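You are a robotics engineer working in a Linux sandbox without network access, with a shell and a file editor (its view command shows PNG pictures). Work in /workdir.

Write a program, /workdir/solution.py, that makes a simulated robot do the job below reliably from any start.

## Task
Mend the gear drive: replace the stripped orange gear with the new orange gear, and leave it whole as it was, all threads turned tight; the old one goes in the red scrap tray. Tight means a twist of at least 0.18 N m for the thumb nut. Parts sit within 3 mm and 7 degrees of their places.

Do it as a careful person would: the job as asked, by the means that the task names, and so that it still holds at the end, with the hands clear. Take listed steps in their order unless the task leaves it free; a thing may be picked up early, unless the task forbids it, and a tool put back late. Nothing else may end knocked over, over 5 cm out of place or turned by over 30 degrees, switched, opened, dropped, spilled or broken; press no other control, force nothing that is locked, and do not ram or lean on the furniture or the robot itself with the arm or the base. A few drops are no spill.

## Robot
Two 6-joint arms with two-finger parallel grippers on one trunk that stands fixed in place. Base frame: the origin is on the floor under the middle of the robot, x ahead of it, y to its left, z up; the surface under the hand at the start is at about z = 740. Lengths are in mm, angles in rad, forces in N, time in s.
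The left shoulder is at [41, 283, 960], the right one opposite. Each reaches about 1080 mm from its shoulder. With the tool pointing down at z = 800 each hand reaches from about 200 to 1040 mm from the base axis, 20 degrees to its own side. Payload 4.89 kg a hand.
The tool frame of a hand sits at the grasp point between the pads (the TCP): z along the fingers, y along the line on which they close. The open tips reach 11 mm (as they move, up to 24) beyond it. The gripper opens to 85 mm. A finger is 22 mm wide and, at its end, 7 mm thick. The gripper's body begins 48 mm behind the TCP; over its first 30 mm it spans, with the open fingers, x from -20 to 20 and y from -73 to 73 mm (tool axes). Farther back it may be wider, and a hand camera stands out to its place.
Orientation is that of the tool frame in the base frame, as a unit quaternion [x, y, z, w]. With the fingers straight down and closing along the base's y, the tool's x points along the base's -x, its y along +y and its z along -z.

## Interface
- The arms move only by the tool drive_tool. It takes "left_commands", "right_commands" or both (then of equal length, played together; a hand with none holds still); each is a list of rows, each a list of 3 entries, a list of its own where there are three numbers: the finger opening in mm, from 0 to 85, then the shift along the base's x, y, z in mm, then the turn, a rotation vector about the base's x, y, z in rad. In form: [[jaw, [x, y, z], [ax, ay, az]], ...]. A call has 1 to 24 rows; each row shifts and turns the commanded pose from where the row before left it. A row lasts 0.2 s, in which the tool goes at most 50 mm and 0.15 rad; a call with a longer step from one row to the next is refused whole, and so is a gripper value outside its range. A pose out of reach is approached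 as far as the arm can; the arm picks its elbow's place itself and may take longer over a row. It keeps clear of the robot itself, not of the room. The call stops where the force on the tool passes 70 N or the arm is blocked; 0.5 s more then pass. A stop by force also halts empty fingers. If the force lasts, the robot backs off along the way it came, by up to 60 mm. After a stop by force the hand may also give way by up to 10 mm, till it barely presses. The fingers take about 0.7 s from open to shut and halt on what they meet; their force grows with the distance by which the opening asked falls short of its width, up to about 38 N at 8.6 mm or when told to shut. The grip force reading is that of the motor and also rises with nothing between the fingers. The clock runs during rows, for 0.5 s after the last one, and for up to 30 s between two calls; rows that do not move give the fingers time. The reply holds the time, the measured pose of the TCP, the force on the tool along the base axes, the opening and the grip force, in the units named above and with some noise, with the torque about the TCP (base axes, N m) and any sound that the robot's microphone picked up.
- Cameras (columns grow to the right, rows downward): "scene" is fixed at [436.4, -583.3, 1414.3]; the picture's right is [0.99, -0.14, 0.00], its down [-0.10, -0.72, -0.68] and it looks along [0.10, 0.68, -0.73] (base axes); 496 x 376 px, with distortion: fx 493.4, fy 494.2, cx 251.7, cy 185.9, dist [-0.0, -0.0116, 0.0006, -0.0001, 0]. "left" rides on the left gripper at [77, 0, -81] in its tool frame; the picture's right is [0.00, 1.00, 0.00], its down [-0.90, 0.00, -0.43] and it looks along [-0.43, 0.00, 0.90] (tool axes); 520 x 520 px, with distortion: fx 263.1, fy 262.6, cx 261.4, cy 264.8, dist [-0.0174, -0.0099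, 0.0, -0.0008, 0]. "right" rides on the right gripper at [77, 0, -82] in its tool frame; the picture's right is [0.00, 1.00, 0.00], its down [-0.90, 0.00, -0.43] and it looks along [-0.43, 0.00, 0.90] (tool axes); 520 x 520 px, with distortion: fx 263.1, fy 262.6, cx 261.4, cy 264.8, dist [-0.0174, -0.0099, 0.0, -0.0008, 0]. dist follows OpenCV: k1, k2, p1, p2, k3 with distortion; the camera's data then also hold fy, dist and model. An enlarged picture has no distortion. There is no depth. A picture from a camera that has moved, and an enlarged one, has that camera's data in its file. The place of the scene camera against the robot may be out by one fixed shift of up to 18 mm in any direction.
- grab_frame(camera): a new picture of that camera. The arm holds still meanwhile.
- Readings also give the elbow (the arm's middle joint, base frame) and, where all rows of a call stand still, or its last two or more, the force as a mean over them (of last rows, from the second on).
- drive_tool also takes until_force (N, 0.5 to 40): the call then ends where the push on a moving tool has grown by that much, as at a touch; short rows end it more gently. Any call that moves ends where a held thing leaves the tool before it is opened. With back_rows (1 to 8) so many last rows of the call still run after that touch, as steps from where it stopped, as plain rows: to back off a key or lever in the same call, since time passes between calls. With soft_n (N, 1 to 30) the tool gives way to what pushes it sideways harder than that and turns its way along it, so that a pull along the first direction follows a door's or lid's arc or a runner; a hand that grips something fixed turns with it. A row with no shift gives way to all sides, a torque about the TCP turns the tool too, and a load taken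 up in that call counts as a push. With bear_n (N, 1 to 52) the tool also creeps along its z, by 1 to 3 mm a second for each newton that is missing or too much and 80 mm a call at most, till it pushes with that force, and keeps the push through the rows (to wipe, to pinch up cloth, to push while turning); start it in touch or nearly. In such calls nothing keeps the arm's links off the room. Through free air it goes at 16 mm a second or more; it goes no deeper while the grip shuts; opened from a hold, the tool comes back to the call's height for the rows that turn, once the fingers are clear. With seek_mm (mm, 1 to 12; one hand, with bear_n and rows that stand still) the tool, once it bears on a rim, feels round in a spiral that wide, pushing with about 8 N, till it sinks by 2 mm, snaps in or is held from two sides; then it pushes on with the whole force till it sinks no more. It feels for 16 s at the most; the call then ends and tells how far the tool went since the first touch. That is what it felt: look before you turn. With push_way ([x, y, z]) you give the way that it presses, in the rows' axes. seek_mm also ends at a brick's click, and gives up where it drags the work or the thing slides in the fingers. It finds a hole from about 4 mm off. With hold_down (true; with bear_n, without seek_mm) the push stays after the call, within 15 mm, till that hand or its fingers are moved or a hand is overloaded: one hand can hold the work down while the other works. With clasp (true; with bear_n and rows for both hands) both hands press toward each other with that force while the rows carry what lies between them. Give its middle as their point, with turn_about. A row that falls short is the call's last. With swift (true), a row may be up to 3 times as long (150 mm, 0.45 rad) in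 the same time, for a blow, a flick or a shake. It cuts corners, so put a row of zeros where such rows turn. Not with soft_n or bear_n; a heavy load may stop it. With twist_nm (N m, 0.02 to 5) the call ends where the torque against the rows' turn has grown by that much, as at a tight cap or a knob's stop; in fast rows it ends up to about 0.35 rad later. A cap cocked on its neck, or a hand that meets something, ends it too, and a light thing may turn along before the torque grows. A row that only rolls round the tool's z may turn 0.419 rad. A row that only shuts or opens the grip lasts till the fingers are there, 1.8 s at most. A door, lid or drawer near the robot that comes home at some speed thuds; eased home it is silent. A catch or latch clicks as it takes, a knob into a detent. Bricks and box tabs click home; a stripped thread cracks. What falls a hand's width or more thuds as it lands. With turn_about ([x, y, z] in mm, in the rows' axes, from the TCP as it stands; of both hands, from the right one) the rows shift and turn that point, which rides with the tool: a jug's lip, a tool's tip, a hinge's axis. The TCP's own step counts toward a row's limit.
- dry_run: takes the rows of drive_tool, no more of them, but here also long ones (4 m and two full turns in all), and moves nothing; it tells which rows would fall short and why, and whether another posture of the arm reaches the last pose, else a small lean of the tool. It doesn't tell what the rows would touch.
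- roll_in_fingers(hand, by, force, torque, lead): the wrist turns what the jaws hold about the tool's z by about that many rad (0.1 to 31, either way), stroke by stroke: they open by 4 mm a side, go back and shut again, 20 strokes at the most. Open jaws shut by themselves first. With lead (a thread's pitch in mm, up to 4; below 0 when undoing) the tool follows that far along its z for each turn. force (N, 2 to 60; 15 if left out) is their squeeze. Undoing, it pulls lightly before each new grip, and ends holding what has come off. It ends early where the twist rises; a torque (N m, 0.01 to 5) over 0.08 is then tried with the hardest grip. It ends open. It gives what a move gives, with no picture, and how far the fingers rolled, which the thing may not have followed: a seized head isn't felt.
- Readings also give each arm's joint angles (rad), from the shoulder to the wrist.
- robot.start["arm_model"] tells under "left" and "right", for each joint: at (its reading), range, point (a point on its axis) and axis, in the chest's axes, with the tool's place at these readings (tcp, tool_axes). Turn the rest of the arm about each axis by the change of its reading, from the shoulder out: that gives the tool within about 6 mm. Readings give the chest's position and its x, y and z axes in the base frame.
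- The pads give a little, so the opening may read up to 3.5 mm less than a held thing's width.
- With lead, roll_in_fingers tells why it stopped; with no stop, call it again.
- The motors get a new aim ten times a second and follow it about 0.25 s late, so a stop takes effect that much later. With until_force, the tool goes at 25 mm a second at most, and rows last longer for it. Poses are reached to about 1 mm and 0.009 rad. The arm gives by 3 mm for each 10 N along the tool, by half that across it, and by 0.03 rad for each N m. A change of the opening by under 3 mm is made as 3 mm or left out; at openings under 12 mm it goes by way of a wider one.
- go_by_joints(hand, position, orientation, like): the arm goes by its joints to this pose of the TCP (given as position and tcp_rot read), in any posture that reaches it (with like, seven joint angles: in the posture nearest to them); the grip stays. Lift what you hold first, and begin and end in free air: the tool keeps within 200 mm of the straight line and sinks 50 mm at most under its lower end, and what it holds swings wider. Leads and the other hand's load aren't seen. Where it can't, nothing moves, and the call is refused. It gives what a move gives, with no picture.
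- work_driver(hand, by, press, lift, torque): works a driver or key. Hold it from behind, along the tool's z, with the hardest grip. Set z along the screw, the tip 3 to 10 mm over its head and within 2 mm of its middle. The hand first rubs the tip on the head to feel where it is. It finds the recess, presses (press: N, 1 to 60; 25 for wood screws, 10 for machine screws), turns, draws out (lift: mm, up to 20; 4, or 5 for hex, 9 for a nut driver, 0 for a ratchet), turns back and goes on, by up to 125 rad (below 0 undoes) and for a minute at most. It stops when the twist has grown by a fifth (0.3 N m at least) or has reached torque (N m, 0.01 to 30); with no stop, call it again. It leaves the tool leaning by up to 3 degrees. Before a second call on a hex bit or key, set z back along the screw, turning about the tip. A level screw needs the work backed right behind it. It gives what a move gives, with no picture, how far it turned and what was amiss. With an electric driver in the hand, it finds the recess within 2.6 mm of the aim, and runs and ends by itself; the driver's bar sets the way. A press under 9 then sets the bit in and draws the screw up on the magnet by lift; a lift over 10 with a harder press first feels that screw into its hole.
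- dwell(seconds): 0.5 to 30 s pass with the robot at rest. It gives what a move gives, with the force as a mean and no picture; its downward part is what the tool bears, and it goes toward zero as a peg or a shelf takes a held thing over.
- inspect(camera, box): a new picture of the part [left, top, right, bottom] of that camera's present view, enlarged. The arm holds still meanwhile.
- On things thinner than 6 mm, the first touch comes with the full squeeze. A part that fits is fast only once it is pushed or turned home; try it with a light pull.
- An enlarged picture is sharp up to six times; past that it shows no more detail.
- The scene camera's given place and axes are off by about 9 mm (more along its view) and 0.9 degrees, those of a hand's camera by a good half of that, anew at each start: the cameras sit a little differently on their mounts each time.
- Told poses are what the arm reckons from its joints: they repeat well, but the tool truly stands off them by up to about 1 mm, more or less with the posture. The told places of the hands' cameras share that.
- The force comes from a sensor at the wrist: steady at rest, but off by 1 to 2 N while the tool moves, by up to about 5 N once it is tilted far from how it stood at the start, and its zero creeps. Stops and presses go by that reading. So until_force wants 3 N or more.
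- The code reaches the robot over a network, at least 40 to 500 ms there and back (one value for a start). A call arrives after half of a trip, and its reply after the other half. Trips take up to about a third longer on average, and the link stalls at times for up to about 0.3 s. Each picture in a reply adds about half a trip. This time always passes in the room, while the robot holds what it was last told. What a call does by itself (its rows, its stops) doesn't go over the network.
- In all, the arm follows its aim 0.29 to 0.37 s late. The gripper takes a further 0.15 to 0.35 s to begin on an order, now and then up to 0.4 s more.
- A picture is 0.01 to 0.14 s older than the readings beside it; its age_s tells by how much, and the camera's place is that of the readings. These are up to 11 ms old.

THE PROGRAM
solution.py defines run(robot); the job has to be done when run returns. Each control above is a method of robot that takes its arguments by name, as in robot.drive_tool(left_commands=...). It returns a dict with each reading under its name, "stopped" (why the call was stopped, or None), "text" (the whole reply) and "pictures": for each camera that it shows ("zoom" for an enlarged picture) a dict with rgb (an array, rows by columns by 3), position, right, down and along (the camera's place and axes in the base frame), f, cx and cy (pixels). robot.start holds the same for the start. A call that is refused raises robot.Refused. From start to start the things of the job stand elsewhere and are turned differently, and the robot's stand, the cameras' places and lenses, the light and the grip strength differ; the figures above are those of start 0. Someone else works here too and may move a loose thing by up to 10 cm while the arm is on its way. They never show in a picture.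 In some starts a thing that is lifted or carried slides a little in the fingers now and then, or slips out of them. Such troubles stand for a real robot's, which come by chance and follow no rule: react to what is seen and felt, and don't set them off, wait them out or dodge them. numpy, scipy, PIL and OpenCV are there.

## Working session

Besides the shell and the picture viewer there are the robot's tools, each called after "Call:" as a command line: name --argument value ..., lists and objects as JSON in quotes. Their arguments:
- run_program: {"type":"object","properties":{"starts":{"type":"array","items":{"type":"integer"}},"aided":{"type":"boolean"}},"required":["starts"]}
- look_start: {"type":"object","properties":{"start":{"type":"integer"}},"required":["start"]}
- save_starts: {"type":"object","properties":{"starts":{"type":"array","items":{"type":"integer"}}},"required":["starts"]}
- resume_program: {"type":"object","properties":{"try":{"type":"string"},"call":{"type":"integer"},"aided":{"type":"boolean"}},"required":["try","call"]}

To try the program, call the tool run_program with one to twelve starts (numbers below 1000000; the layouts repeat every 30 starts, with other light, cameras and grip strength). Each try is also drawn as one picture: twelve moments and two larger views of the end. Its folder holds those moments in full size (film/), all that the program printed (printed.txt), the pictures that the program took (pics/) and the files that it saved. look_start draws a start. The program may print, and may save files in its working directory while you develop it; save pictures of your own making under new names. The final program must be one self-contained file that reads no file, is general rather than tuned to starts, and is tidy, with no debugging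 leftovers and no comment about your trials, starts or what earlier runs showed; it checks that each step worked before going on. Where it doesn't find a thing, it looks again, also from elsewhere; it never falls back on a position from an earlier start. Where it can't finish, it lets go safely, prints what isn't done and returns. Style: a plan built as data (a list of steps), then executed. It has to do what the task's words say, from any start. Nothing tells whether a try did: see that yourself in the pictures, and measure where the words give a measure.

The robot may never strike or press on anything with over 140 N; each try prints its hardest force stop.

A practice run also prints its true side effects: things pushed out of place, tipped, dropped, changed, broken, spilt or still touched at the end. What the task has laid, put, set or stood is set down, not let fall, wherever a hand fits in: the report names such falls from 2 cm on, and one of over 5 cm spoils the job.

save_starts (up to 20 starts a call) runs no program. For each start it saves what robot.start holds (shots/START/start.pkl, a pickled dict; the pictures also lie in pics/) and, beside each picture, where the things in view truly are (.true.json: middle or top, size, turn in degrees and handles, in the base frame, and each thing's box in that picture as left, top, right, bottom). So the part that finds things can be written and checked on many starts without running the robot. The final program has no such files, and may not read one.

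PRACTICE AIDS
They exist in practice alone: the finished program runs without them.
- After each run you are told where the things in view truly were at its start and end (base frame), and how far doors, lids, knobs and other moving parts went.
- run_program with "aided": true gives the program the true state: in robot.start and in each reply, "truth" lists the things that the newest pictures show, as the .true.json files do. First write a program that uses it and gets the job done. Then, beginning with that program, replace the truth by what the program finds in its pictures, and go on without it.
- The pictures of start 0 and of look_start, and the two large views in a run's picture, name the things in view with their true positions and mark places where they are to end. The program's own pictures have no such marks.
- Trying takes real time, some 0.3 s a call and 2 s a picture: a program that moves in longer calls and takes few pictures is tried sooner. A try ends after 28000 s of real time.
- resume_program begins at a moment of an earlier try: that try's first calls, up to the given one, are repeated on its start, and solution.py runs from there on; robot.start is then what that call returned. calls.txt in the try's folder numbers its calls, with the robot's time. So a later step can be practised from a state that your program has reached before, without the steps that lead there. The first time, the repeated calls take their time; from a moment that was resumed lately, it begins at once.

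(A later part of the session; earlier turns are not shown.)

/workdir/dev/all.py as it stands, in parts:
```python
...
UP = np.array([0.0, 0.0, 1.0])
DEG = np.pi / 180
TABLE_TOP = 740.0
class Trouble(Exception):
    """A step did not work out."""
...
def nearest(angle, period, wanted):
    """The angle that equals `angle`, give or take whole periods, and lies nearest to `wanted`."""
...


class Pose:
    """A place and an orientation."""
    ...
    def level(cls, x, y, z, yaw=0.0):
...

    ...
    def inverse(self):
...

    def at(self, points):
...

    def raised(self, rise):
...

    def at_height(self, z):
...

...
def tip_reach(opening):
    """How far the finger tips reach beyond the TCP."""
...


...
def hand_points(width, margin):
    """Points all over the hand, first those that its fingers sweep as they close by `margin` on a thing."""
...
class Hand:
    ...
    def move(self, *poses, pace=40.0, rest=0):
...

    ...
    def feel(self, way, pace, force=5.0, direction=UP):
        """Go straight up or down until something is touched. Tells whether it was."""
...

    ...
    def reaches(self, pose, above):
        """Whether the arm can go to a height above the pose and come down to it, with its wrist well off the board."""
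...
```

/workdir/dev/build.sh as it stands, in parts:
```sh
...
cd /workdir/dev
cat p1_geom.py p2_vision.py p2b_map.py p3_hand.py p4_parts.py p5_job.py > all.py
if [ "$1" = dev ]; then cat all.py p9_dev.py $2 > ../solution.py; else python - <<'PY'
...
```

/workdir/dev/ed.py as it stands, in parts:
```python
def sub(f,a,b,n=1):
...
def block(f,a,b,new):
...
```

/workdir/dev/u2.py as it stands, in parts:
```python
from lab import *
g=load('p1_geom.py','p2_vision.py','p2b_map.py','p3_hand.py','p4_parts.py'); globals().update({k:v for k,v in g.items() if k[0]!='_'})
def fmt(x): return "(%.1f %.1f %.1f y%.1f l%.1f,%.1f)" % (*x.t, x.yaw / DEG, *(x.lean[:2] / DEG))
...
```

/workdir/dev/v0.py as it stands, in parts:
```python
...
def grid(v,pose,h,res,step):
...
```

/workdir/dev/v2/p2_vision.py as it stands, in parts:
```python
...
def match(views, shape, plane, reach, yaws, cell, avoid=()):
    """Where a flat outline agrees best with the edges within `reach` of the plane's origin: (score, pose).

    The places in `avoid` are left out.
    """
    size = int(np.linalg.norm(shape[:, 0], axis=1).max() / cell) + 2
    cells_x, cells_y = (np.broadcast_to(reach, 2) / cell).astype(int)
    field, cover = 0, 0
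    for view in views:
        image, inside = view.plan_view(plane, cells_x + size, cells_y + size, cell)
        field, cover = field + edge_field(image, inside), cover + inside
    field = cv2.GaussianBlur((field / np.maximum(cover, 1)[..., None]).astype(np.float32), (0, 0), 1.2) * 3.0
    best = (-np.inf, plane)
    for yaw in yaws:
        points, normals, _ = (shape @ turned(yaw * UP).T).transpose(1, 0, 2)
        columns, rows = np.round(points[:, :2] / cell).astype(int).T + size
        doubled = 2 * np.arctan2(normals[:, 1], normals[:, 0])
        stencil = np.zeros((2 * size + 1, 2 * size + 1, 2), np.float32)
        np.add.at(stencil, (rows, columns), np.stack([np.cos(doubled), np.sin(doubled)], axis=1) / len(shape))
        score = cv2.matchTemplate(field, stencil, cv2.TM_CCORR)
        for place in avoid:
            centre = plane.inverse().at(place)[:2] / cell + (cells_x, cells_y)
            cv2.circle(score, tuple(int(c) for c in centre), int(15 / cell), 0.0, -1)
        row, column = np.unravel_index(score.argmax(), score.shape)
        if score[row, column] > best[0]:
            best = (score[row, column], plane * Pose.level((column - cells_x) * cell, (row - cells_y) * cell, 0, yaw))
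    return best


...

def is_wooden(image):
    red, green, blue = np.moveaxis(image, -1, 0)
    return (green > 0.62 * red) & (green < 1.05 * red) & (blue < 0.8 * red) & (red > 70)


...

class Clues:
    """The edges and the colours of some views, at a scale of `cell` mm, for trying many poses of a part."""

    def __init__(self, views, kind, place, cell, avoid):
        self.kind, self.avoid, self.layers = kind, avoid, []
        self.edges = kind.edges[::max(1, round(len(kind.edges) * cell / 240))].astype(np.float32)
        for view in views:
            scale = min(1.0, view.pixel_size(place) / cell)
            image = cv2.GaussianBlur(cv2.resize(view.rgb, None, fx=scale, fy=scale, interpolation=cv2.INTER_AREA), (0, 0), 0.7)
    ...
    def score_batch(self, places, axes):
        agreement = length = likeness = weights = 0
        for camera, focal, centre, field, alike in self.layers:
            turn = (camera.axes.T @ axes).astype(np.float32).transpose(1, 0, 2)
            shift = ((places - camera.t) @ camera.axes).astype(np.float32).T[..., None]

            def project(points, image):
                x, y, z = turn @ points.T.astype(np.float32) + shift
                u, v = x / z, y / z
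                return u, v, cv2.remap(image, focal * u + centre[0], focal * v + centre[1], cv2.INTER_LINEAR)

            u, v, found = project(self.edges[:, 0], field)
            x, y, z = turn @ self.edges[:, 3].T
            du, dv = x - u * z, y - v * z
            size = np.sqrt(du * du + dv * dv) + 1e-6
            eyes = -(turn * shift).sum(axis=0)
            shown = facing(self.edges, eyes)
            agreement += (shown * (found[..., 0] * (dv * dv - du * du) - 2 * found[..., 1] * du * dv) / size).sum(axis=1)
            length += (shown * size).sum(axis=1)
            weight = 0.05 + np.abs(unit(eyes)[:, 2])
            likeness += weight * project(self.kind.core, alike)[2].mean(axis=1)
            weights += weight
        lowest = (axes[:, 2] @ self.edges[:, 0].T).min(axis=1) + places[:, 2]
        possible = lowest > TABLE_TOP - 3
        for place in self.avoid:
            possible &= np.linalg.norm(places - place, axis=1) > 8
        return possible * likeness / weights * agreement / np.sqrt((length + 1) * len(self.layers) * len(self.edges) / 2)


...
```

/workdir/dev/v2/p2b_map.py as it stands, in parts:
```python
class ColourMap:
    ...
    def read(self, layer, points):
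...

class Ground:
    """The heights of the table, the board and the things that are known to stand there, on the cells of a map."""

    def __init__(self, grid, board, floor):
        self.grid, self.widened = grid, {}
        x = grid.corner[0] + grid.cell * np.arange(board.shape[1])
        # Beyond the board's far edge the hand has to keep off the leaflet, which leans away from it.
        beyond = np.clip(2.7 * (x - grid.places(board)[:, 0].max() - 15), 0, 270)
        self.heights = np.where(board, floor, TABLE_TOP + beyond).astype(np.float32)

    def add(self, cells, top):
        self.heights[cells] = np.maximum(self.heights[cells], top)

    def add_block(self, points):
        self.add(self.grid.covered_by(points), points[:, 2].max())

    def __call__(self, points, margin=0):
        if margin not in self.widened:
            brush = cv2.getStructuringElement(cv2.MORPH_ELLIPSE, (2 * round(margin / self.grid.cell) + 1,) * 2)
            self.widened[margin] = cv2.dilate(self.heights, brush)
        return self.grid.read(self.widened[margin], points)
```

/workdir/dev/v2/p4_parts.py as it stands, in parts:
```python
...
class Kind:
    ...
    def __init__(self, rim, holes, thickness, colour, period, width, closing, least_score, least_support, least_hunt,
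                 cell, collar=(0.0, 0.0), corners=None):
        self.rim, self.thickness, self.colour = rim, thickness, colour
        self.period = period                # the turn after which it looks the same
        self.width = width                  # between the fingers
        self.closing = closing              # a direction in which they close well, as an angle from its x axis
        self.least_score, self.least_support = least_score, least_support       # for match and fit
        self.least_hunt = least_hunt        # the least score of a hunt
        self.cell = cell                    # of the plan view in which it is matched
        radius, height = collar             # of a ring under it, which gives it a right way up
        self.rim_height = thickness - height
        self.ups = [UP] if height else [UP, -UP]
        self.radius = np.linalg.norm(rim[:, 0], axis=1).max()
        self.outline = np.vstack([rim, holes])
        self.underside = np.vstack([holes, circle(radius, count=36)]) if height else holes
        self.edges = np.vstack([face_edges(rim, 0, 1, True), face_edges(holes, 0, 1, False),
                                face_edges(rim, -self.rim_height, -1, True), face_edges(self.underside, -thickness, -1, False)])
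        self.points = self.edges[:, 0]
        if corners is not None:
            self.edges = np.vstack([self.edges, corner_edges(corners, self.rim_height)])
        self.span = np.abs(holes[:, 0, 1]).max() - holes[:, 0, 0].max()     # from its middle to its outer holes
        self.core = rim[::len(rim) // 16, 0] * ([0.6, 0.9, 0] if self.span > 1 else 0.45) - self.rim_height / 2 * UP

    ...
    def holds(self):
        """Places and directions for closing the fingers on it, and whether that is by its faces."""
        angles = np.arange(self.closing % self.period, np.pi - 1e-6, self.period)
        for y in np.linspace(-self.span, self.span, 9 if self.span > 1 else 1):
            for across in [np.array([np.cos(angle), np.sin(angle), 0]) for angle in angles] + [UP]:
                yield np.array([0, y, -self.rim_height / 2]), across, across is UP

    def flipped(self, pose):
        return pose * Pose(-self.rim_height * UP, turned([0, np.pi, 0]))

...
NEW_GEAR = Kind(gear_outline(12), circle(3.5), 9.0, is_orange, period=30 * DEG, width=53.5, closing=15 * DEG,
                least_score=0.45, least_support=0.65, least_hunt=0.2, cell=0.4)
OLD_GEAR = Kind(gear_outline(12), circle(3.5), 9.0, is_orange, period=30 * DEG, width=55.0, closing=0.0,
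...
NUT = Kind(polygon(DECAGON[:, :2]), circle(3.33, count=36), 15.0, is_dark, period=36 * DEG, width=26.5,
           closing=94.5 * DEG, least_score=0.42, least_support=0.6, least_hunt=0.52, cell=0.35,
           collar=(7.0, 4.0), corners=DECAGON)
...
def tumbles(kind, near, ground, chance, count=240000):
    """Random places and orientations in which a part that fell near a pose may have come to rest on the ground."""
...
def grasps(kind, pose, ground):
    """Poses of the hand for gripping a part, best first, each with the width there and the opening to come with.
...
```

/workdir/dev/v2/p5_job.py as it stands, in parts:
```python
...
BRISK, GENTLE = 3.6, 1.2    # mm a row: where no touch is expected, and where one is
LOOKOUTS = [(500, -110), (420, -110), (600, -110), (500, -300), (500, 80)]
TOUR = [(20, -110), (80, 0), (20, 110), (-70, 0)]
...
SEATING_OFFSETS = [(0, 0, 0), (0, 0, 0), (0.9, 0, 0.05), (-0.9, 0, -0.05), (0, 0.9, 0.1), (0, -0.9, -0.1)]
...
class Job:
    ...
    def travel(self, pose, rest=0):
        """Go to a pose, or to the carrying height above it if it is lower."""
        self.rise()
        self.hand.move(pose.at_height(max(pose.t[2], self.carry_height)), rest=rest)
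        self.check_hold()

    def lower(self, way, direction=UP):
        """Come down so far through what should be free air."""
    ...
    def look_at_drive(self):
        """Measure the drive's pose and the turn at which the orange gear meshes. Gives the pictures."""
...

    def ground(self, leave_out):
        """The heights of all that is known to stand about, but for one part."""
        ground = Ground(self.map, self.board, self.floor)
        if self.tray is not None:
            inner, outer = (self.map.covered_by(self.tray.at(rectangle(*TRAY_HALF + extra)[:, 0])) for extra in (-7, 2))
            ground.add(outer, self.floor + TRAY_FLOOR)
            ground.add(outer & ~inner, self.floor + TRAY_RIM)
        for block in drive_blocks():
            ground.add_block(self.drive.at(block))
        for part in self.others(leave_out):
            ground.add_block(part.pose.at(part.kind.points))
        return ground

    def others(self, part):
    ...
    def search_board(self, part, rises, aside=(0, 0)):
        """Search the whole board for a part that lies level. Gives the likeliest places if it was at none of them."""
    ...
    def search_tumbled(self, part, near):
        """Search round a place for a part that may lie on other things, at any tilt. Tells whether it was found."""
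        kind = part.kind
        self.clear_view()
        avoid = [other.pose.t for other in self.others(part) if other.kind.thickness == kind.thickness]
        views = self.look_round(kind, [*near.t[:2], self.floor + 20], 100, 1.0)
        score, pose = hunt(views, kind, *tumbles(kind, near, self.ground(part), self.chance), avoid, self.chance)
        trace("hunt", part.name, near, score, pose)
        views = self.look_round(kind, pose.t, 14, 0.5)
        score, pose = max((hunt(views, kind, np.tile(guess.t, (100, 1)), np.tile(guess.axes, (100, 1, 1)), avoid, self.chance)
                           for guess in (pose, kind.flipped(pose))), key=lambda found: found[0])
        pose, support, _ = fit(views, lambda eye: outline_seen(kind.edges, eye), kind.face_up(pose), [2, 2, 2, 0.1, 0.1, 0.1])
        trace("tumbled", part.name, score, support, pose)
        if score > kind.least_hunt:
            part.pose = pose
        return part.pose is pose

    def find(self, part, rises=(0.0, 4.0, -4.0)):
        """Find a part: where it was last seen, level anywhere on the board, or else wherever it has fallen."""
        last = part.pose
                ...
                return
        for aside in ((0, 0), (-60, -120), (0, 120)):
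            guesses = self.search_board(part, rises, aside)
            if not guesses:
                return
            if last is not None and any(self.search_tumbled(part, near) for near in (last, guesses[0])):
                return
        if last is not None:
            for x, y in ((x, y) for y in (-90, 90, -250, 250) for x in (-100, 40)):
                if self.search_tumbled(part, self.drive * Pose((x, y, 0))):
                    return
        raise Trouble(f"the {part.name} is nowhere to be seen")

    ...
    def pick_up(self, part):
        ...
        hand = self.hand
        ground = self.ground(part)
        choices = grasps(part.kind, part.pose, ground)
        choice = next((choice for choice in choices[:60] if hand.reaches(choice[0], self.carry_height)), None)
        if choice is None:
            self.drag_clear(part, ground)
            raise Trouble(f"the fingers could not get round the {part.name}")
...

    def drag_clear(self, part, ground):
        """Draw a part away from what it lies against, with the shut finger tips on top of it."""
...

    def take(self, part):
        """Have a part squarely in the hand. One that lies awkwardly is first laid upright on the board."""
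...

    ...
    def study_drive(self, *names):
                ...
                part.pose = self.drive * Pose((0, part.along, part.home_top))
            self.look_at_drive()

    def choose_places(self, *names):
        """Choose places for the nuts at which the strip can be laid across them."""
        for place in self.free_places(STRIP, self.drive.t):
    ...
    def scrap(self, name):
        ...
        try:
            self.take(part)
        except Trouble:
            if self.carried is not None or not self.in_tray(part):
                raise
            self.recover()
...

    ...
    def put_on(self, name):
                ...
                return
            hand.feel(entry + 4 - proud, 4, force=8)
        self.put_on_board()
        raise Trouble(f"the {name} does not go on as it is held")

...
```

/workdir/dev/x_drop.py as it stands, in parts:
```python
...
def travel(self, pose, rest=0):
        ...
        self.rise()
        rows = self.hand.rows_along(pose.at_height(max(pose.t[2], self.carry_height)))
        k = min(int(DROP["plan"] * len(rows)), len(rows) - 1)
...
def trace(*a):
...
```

```bash
cd /workdir; awk '$2>=690 && $2<=1300' runs/024_start101/trace.txt | grep -E "TRUE thumb|hunt|tumbled|grasp|set down|!!|INJECT|held|collar|way out|dragged|proud" | cut -c1-160; echo; grep -h INJECT runs/024*/trace.txt | cut -c1-150
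```

```text
395 694 grasp second nut (391.6 -45.9 774.4 y-3.2 l0.0,-0.0) (391.7 -45.8 773.9 y-3.0 l0.1,-0.1) 27.11 28.30
397 697 INJECT second nut 0.60 (391.6 -45.5 849.9 y-3.0 l0.1,-0.1) (510.1 -109.4 860.0 y0.0 l0.0,0.0)
398 701 !! Trouble while trying to put the second nut on its stud: the second nut has slipped out of the fingers
401 704    TRUE thumb nut [426.0, -67.0, 759.0] yaw -72.00 tilt 165
414 716 collar 0.10
419 726 grasp second nut (423.6 -66.9 778.9 y-12.5 l0.0,-0.0) (424.1 -66.7 778.7 y-12.6 l-0.1,0.0) 27.29 27.20
439 752 set down second nut True 2.49
441 755 !! Trouble while trying to put the second nut on its stud: the second nut does not go on as it is held
445 760    TRUE thumb nut [396.0, -47.0, 755.0] yaw -61.00 tilt 180
445 760    TRUE thumb nut [390.0, -175.0, 755.0] yaw -21.00 tilt 0
468 786 hunt second nut (392.8 -47.5 763.0 y31.7 l0.0,0.0) 0.77 (395.6 -47.5 747.4 y-73.9 l-92.6,153.2)
476 800 tumbled second nut 0.87 0.59 (395.6 -47.3 747.7 y110.2 l149.8,99.7)
487 823 grasp second nut (385.1 -52.2 775.1 y24.6 l11.7,-25.5) (385.4 -52.5 774.2 y24.9 l11.8,-25.5) 27.13 27.90
495 843 set down second nut True 0.45
500 853    TRUE thumb nut [396.0, -41.0, 761.0] yaw 25.00 tilt 90
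506 861 hunt second nut (395.7 -51.3 762.2 y3.3 l85.0,40.1) 0.52 (399.3 -48.4 760.4 y-14.4 l80.9,40.1)
514 875 tumbled second nut 0.51 0.80 (399.3 -48.1 760.9 y-15.5 l81.2,38.6)
537 902 hunt second nut (395.7 -51.3 762.2 y3.3 l85.0,40.1) 0.51 (399.1 -48.5 760.2 y128.2 l81.3,39.3)
545 916 tumbled second nut 0.50 0.79 (399.3 -48.0 760.9 y-51.3 l81.1,38.6)
553 928 hunt second nut (457.0 -122.1 763.0 y-18.0 l0.0,0.0) 0.58 (399.3 -48.3 760.3 y-51.6 l81.4,38.7)
561 942 tumbled second nut 0.50 0.76 (399.3 -48.1 760.9 y-51.2 l81.3,38.5)
584 970 hunt second nut (395.7 -51.3 762.2 y3.3 l85.0,40.1) 0.51 (399.2 -48.4 760.2 y-16.2 l81.9,38.0)
592 984 tumbled second nut 0.52 0.82 (399.5 -48.1 760.6 y164.7 l81.1,38.6)
597 998 grasp second nut (398.8 -46.6 774.8 y115.5 l13.5,6.5) (399.7 -46.4 774.7 y115.5 l13.8,6.4) 27.58 26.00
605 1017 set down second nut True -0.40
610 1027    TRUE thumb nut [392.0, -41.0, 755.0] yaw -8.00 tilt 0
610 1027    TRUE thumb nut [390.0, -175.0, 755.0] yaw -21.00 tilt 0
610 1027 collar 0.06
618 1042 grasp second nut (391.4 -41.0 774.4 y14.2 l-0.0,-0.0) (391.1 -41.2 774.8 y14.1 l0.2,0.0) 27.11 26.00
627 1053 held second nut (0.1 -0.0 -11.1 y139.2 l2.3,0.1) 26.00
635 1065 held second nut (0.1 -0.0 -11.2 y139.3 l2.3,0.0) 26.00
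635 1065 proud second nut 5.32 (490.1 -17.0 832.2 y4.9 l-2.0,-0.4) (489.4 -16.8 826.8 y5.0 l-2.3,-0.3)
644 1074 held second nut (0.1 -0.0 -11.1 y139.2 l2.2,0.1) 26.00
648 1080 held second nut (0.1 -0.0 -11.1 y139.5 l2.2,0.1) 26.00
648 1080 proud second nut 0.57 (490.3 -16.9 827.3 y4.6 l-2.3,0.0) (490.3 -17.1 826.8 y4.7 l-2.2,-0.3)
735 1225    TRUE thumb nut [490.0, -18.0, 802.0] yaw -76.00 tilt 0
735 1225 collar 0.06
743 1240 grasp first nut (389.6 -175.0 774.4 y1.2 l0.0,0.0) (389.6 -175.1 774.4 y0.9 l0.0,0.0) 27.11 26.00
745 1244 INJECT first nut 0.60 (389.1 -175.4 850.6 y0.9 l0.0,0.0) (510.4 -109.5 860.0 y0.0 l0.0,0.0)
746 1248 !! Trouble while trying to put the first nut on its stud: the first nut has slipped out of the fingers
749 1251    TRUE thumb nut [689.0, -34.0, 754.0] yaw 22.00 tilt 90
772 1278 hunt first nut (511.0 -108.7 763.0 y67.8 l0.0,0.0) 0.38 (490.2 -18.6 797.9 y-41.7 l164.4,67.4)
780 1292 tumbled first nut 0.46 0.59 (490.2 -17.8 798.7 y-102.0 l24.7,178.0)

113 186 INJECT first nut 0.98 (490.7 -202.2 851.1 y6.8 l-0.2,-0.2) (392.2 -174.6 774.2 y0.0 l-0.2,-0.2)
203 345 INJECT strip 0.02 (490.0 -111.2 850.0 y90.5 l0.0,0.0) (389.4 -110.6 786.0 y87.8 l0.0,0.0)
294 486 INJECT strip 0.40 (418.1 -202.3 850.2 y88.5 l0.3,0.2) (385.9 -202.3 788.8 y87.6 l0.3,0.2)
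374 601 INJECT second nut 0.80 (390.8 -46.6 850.0 y-3.3 l-0.0,-0.3) (510.1 -110.7 859.8 y0.0 l0.0,0.0)
175 332 INJECT second nut 0.80 (489.4 -17.6 851.2 y3.2 l-0.2,0.3) (392.1 -45.7 774.8 y0.0 l-0.2,0.3)
200 374 INJECT strip 0.80 (490.1 -109.6 849.9 y90.4 l0.2,-0.2) (391.1 -111.4 785.4 y89.5 l0.2,-0.2)
268 490 INJECT old gear 0.20 (490.0 -105.2 850.6 y90.5 l0.1,0.6) (548.6 120.1 850.0 y0.0 l0.0,0.0)
397 697 INJECT second nut 0.60 (391.6 -45.5 849.9 y-3.0 l0.1,-0.1) (510.1 -109.4 860.0 y0.0 l0.0,0.0)
745 1244 INJECT first nut 0.60 (389.1 -175.4 850.6 y0.9 l0.0,0.0) (510.4 -109.5 860.0 y0.0 l0.0,0.0)
207 380 INJECT strip 0.40 (438.8 -160.8 850.0 y90.3 l0.2,-0.4) (340.8 -159.6 785.5 y89.4 l0.2,-0.4)
180 351 INJECT second nut 0.40 (439.9 -67.9 852.2 y3.3 l-0.1,-0.1) (340.8 -94.9 775.0 y0.0 l-0.1,-0.1)
280 521 INJECT strip 0.02 (357.7 -157.3 850.0 y78.1 l-0.3,-0.1) (460.5 -160.1 860.0 y0.0 l0.0,0.0)
461 829 INJECT first nut 0.02 (342.1 -226.5 850.3 y0.2 l-0.5,0.2) (460.8 -159.6 860.0 y0.0 l0.0,0.0)
302 591 INJECT second nut 0.80 (390.2 -48.8 849.7 y0.3 l0.1,0.0) (508.8 -107.8 859.6 y0.0 l0.0,0.0)
107 173 INJECT first nut 0.02 (490.1 -201.5 851.6 y2.4 l0.1,0.1) (390.6 -174.5 774.7 y0.0 l0.1,0.1)
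239 396 INJECT strip 0.98 (490.5 -109.7 849.9 y90.0 l-0.1,0.1) (392.1 -104.0 785.5 y90.0 l-0.1,0.1)
288 466 INJECT old gear 0.02 (489.9 -104.6 850.5 y90.3 l-0.1,-0.2) (549.7 122.0 850.0 y0.0 l0.0,0.0)
426 668 INJECT second nut 0.20 (391.8 -43.4 849.9 y1.1 l-0.1,0.1) (510.2 -109.4 860.0 y0.0 l0.0,0.0)
```

```bash
cd /workdir/dev; python - <<'E'
from ed import *
block('p2_vision.py','def is_wooden','class Clues','''def is_warm(image):
    """Where an image has the colour of the wood or of the orange gears."""
    red, green, blue = np.moveaxis(image, -1, 0)
    return (green < 1.05 * red) & (green - blue > 0.15 * red) & (red > 60)


def is_orange(image):
    """Where an image may show an orange gear; in the brightest light that looks just like the wood."""
    red, green, _ = np.moveaxis(image, -1, 0)
    return is_warm(image) & ((green < 0.68 * red) | (red > 0.94 * red.max()))


''')
sub('p4_parts.py','is_wooden','is_warm')
sub('p2_vision.py','''        for place in self.avoid:
            possible &= np.linalg.norm(places - place, axis=1) > 8
''','''        for place in self.avoid:
            possible &= np.linalg.norm(places + axes @ self.kind.middle - place, axis=1) > 10
''')
sub('p2_vision.py','''The places
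    in `avoid` are left out.
    """
    middle = places.mean(axis=0)''','''Its middle
    keeps away from the places in `avoid`.
    """
    middle = places.mean(axis=0)''')
sub('p4_parts.py','''        self.ups = [UP] if''','''        self.middle = -self.rim_height / 2 * UP
        self.ups = [UP] if''')
sub('p4_parts.py','''else 0.45) - self.rim_height / 2 * UP''','''else 0.45) + self.middle''')
sub('p4_parts.py','''yield np.array([0, y, -self.rim_height / 2]), across''','''yield self.middle + [0, y, 0], across''')
sub('p4_parts.py','''Pose(-self.rim_height * UP, turned''','''Pose(2 * self.middle, turned''')
sub('p4_parts.py','least_hunt=0.2,','least_hunt=0.04,',2)
sub('p4_parts.py','least_hunt=0.52,','least_hunt=0.25,',2)
sub('p4_parts.py','# the least score of a hunt','# for the score of a hunt times the support of the fit after it')
sub('p5_job.py','if score > kind.least_hunt:','if score * support > kind.least_hunt:')
sub('p5_job.py','avoid = [other.pose.t for other in self.others(part) if other.kind.thickness == kind.thickness]',
 'avoid = [other.pose.at(kind.middle) for other in self.others(part) if other.kind.thickness == kind.thickness]')
block('p2b_map.py','class Ground:','    def add(self','''class Ground:
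    """The heights of the table, the board and the things that are known to stand there, on the cells of a map.

    Beyond the x of `far`, and the board's far edge, it slopes up as the leaflet does that may stand there.
    """

    def __init__(self, grid, board, floor, far):
        self.grid, self.widened = grid, {}
        self.far = max(far, grid.places(board)[:, 0].max() + 15)
        self.heights = np.where(board, floor, TABLE_TOP).astype(np.float32)

''')
sub('p2b_map.py','''        return self.grid.read(self.widened[margin], points)
''','''        slope = TABLE_TOP + np.minimum(2.7 * (points[..., 0] + margin - self.far), 270)
        return np.maximum(self.grid.read(self.widened[margin], points), slope)
''')
sub('p5_job.py','''    def ground(self, leave_out):
        """The heights of all that is known to stand about, but for one part."""
        ground = Ground(self.map, self.board, self.floor)
''','''    def ground(self, leave_out, far=0.0):
        """The heights of all that is known to stand about, but for one part. The table is bare up to the x of `far`."""
        ground = Ground(self.map, self.board, self.floor, far)
''')
sub('p5_job.py','tumbles(kind, near, self.ground(part), self.chance)','tumbles(kind, near, self.ground(part, np.inf), self.chance)')
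sub('p5_job.py','''        ground = self.ground(part)
        choices = grasps''','''        ground = self.ground(part, part.pose.at(part.kind.points)[:, 0].max() + 2)
        choices = grasps''')
sub('p5_job.py','self.drag_clear(part, ground)','self.push_clear(part, ground)')
block('p5_job.py','    def drag_clear','    def take(','''    def push_clear(self, part, ground):
        """Push a part along with the shut finger tips, to where the fingers can get round it."""
        hand = self.hand
        body = part.pose.at(part.kind.points)
        hand.jaw = 0.0
        for turn in part.pose.yaw + 30 * DEG * np.arange(12):
            frame = Pose.level(*body[:, :2].mean(axis=0), 0, turn)
            way = frame.axes[:, 1]
            path = np.linspace(0, PUSH, 12)[:, None, None] * way
            _, along, heights = next(points[np.abs(points[:, 0]) < 11] for points in [frame.inverse().at(body)]).T
            start = Pose.level(*frame.at([0, along.min() - 11, 0]), nearest(turn, np.pi, 0.1))
            points = start.at(hand_points(0, 0)) + path
            start = start.raised((ground(points, 2) - points[..., 2]).max() + 1)
            pushed = Pose(part.pose.t + PUSH * way, part.pose.axes)
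            if start.t[2] - tip_reach(0) < heights[along < along.min() + 3].max() - 2 and \\
                    (ground(body + path) < body[:, 2] + 2.5).all() and \\
                    grasps(part.kind, pushed, ground) and hand.reaches(start, self.carry_height):
                self.travel(start)
                self.lower(hand.pose.t[2] - start.t[2])
                hand.feel(PUSH + 4, 2, force=5, direction=way)
                trace("pushed", part.name, start, way, hand.pose)
                part.pose = pushed
                return

''')
sub('p5_job.py','''            _, along, heights = next(points[np.abs(points[:, 0]) < 11] for points in [frame.inverse().at(body)]).T
''','''            seen = frame.inverse().at(body)
            _, along, heights = seen[np.abs(seen[:, 0]) < 11].T
''')
sub('p5_job.py','LOOKOUTS = ','PUSH = 45.0             # how far a part is pushed that lies too close to something\nLOOKOUTS = ')
sub('p5_job.py','''self.hand.move(pose.at_height(max(pose.t[2], self.carry_height)), rest=rest)''',
'''self.hand.move(pose.at_height(max(pose.t[2], self.carry_height)), pace=40 if self.carried is None else 14, rest=rest)''')
sub('p5_job.py','''"""Go to a pose, or to the carrying height above it if it is lower."""''','''"""Go to a pose, or to the carrying height above it. Parts go slowly, so that they don't fly far if they slip."""''')
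block('p5_job.py','        for aside in ((0, 0), (-60, -120), (0, 120)):','        raise Trouble(f"the {part.name} is nowhere','''        for aside in ((0, 0), (-60, -120), (0, 120)):
            guesses = self.search_board(part, rises, aside)
            if not guesses:
                return
            if last is not None:
                places = [self.drive * Pose((x, y, 0)) for x in (-120, 20, 160) for y in (-250, -90, 90, 250) if any(aside)]
                places.sort(key=lambda place: np.linalg.norm(place.t - last.t))
                if any(self.search_tumbled(part, near) for near in (last, guesses[0], *places)):
                    return
''')
sub('p5_job.py','''        self.take(part)
        for x, y, turn in SEATING_OFFSETS:
            self.look_at_drive()
            seat''','''        self.look_at_drive()
        self.take(part)
        for x, y, turn in SEATING_OFFSETS:
            seat''')
sub('p5_job.py','''            hand.feel(entry + 4 - proud, 4, force=8)
''','''            hand.feel(entry + 4 - proud, 4, force=8)
            self.look_at_drive()
''')
sub('x_drop.py','max(pose.t[2], self.carry_height)))','max(pose.t[2], self.carry_height)), pace=14)')
E
python resume.py 024_start102 209 "lay the strip aside"
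```

```text
1712 /workdir/solution.py
resume at call 209 lay the strip aside
```

Call:
resume_program --try "024_start102" --call 209

```text
start 102: the program ran to its end; ended at 485 s after 67 calls; force stops 0; side effects: none; picture: runs/025_start102/film.png
truly, at the start (base frame, mm): small green gear middle [440.0, -113.0, 782.0], turned -70.0 degrees; new orange gear middle [320.0, -362.0, 752.0], turned 160.0 degrees; large blue gear middle [440.0, -206.0, 782.0], turned -90.0 degrees; wooden strip middle [440.0, -160.0, 792.0], turned -90.0 degrees; thumb nut middle [440.0, -68.0, 802.0], turned -90.0 degrees; thumb nut middle [440.0, -252.0, 802.0], turned -90.0 degrees; stripped orange gear middle [440.0, -155.0, 782.0], turned -90.0 degrees; red scrap tray top [445.0, 75.0, 752.0], turned -90.0 degrees; red scrap tray middle [445.0, 75.0, 760.0], turned -90.0 degrees; gear drive leaflet middle [736.0, -70.0, 873.0], turned -92.0 degrees; folded red t-shirt middle [610.0, -703.0, 771.0], turned -89.0 degrees; yellow painting t-shirt middle [605.0, 371.0, 775.0], its own corners (two of the hem, then the upper outer ends) [[609.0, 452.0, 742.0], [628.0, 376.0, 741.0], [507.0, 355.0, 741.0], [678.0, 432.0, 743.0]], the middle of its top edge [552.0, 279.0, 742.0], 17% lying open; folded blue t-shirt middle [619.0, -698.0, 750.0], turned -91.0 degrees; drive base middle [440.0, -160.0, 777.0], turned -90.0 degrees; black work board middle [405.0, -160.0, 747.0], turned -90.0 degrees
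truly, at the end (base frame, mm): small green gear middle [439.0, -114.0, 782.0], turned -69.0 degrees; new orange gear middle [320.0, -362.0, 752.0], turned 160.0 degrees; large blue gear middle [440.0, -207.0, 782.0], turned -90.0 degrees; wooden strip middle [375.0, -136.0, 750.0], turned -88.0 degrees; thumb nut middle [342.0, -93.0, 755.0], turned -96.0 degrees; thumb nut middle [340.0, -225.0, 755.0], turned -95.0 degrees; stripped orange gear middle [440.0, -156.0, 782.0], turned -89.0 degrees; red scrap tray top [445.0, 75.0, 752.0], turned -90.0 degrees; black work board middle [405.0, -160.0, 747.0], turned -90.0 degrees; drive base middle [440.0, -160.0, 777.0], turned -90.0 degrees; red scrap tray middle [445.0, 75.0, 760.0], turned -90.0 degrees; gear drive leaflet middle [736.0, -70.0, 873.0], turned -92.0 degrees; yellow painting t-shirt middle [605.0, 371.0, 775.0], its own corners (two of the hem, then the upper outer ends) [[609.0, 452.0, 742.0], [628.0, 376.0, 741.0], [507.0, 355.0, 741.0], [678.0, 432.0, 743.0]], the middle of its top edge [552.0, 279.0, 742.0], 17% lying open
454 Trouble while trying to lay the strip aside: the fingers could not get round the strip
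484 The drive is mended and the stripped gear lies in the scrap tray.
```

```bash
cd /workdir/dev; ls; wc -l p*.py; cat build.sh; cat x_drop.py
```

```text
a1.py
a2.py
a3.py
a4.py
a5.py
a6.py
aided1.py
all.py
base.py
build.sh
cp.py
data.py
ed.py
fix.pkl
lab.py
m0.png
m1.png
m2.png
m3.png
m4.png
mont.py
p1_geom.py
p2_vision.py
p2b_map.py
p3_hand.py
p4_parts.py
p5_job.py
p9_dev.py
resume.py
sol_020.py
summ.py
summ2.py
t.png
t0.py
t1.py
t2.png
t2.py
t3.py
t4.py
t5.py
t6.py
t7.py
tile.py
tr.sh
u1.py
u2.py
u3.py
u4.py
u5.py
u6.py
u7.py
v0.py
v1
v2
x_drop.py
x_resume.py
x_strip.py
  147 p1_geom.py
  227 p2_vision.py
   96 p2b_map.py
  145 p3_hand.py
  207 p4_parts.py
  827 p5_job.py
   48 p9_dev.py
 1697 total
#!/bin/bash
# build.sh dev|final [extra file]
cd /workdir/dev
cat p1_geom.py p2_vision.py p2b_map.py p3_hand.py p4_parts.py p5_job.py > all.py
if [ "$1" = dev ]; then cat all.py p9_dev.py $2 > ../solution.py; else python - <<'PY'
import re
s=open('all.py').read()
s=re.sub(r'(?m)^ *trace\(.*\)\n','',s)
open('../solution.py','w').write(s)
PY
fi
cd /tmp && python -m py_compile /workdir/solution.py && wc -l /workdir/solution.py


# ---- development only: injected drops
DROP = {"p": 0.45, "plan": None, "seen": {}}
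_pick_up, _travel = Job.pick_up, Job.travel
def pick_up(self, part):
    _pick_up(self, part)
    if "rng" not in DROP:
        DROP["rng"] = np.random.default_rng(int(self.robot.start["pictures"]["right"]["rgb"].astype(np.int64).sum()))
        DROP["done"] = set()
    key = (part.name, STATE.get("step"))
    if key not in DROP["done"]:
        DROP["done"].add(key)
        if DROP["rng"].random() < DROP["p"]:
            DROP["plan"] = DROP["rng"].choice([0.02, 0.2, 0.4, 0.6, 0.8, 0.98])
def travel(self, pose, rest=0):
    if self.carried is not None and DROP["plan"] is not None:
        self.rise()
        rows = self.hand.rows_along(pose.at_height(max(pose.t[2], self.carry_height)), pace=14)
        k = min(int(DROP["plan"] * len(rows)), len(rows) - 1)
        rows = (rows + self.hand.rest(8))[:k + 2] + self.hand.rest(4)
        for j in range(k, k + 4):
            rows[j] = [min(85.0, self.hand.gap + 10), *rows[j][1:]]
        trace("INJECT", self.carried.name, DROP["plan"], self.hand.pose, pose)
        DROP["plan"] = None
        self.hand.drive(rows + self.hand.rest(2))
        self.check_hold()
    _travel(self, pose, rest)
Job.pick_up, Job.travel = pick_up, travel
_trace = trace
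def trace(*a):
    if a[0] == "step": STATE["step"] = a[1]
    _trace(*a)
_picture = Hand.picture
def picture(self, box):
    view = _picture(self, box)
    for t in STATE["last"].get("truth", {}).get("things", []) if isinstance(STATE["last"].get("truth"), dict) else STATE["last"].get("truth", []):
        if any(w in t["name"] for w in ("orange", "nut", "strip", "base")) and "centre" in t:
            old = DROP["seen"].setdefault(t["name"], [])
            now = np.array([*t["centre"], t.get("tilt", 0) / 2])
            if self.gap > 80 and not any(np.abs(now - o).max() < 3 for o in old[-2 if "nut" in t["name"] else -1:]):
                old.append(now)
                trace("   TRUE", t["name"], t["centre"], "yaw", t["yaw"], "tilt", t.get("tilt"))
    return view
Hand.picture = picture
```

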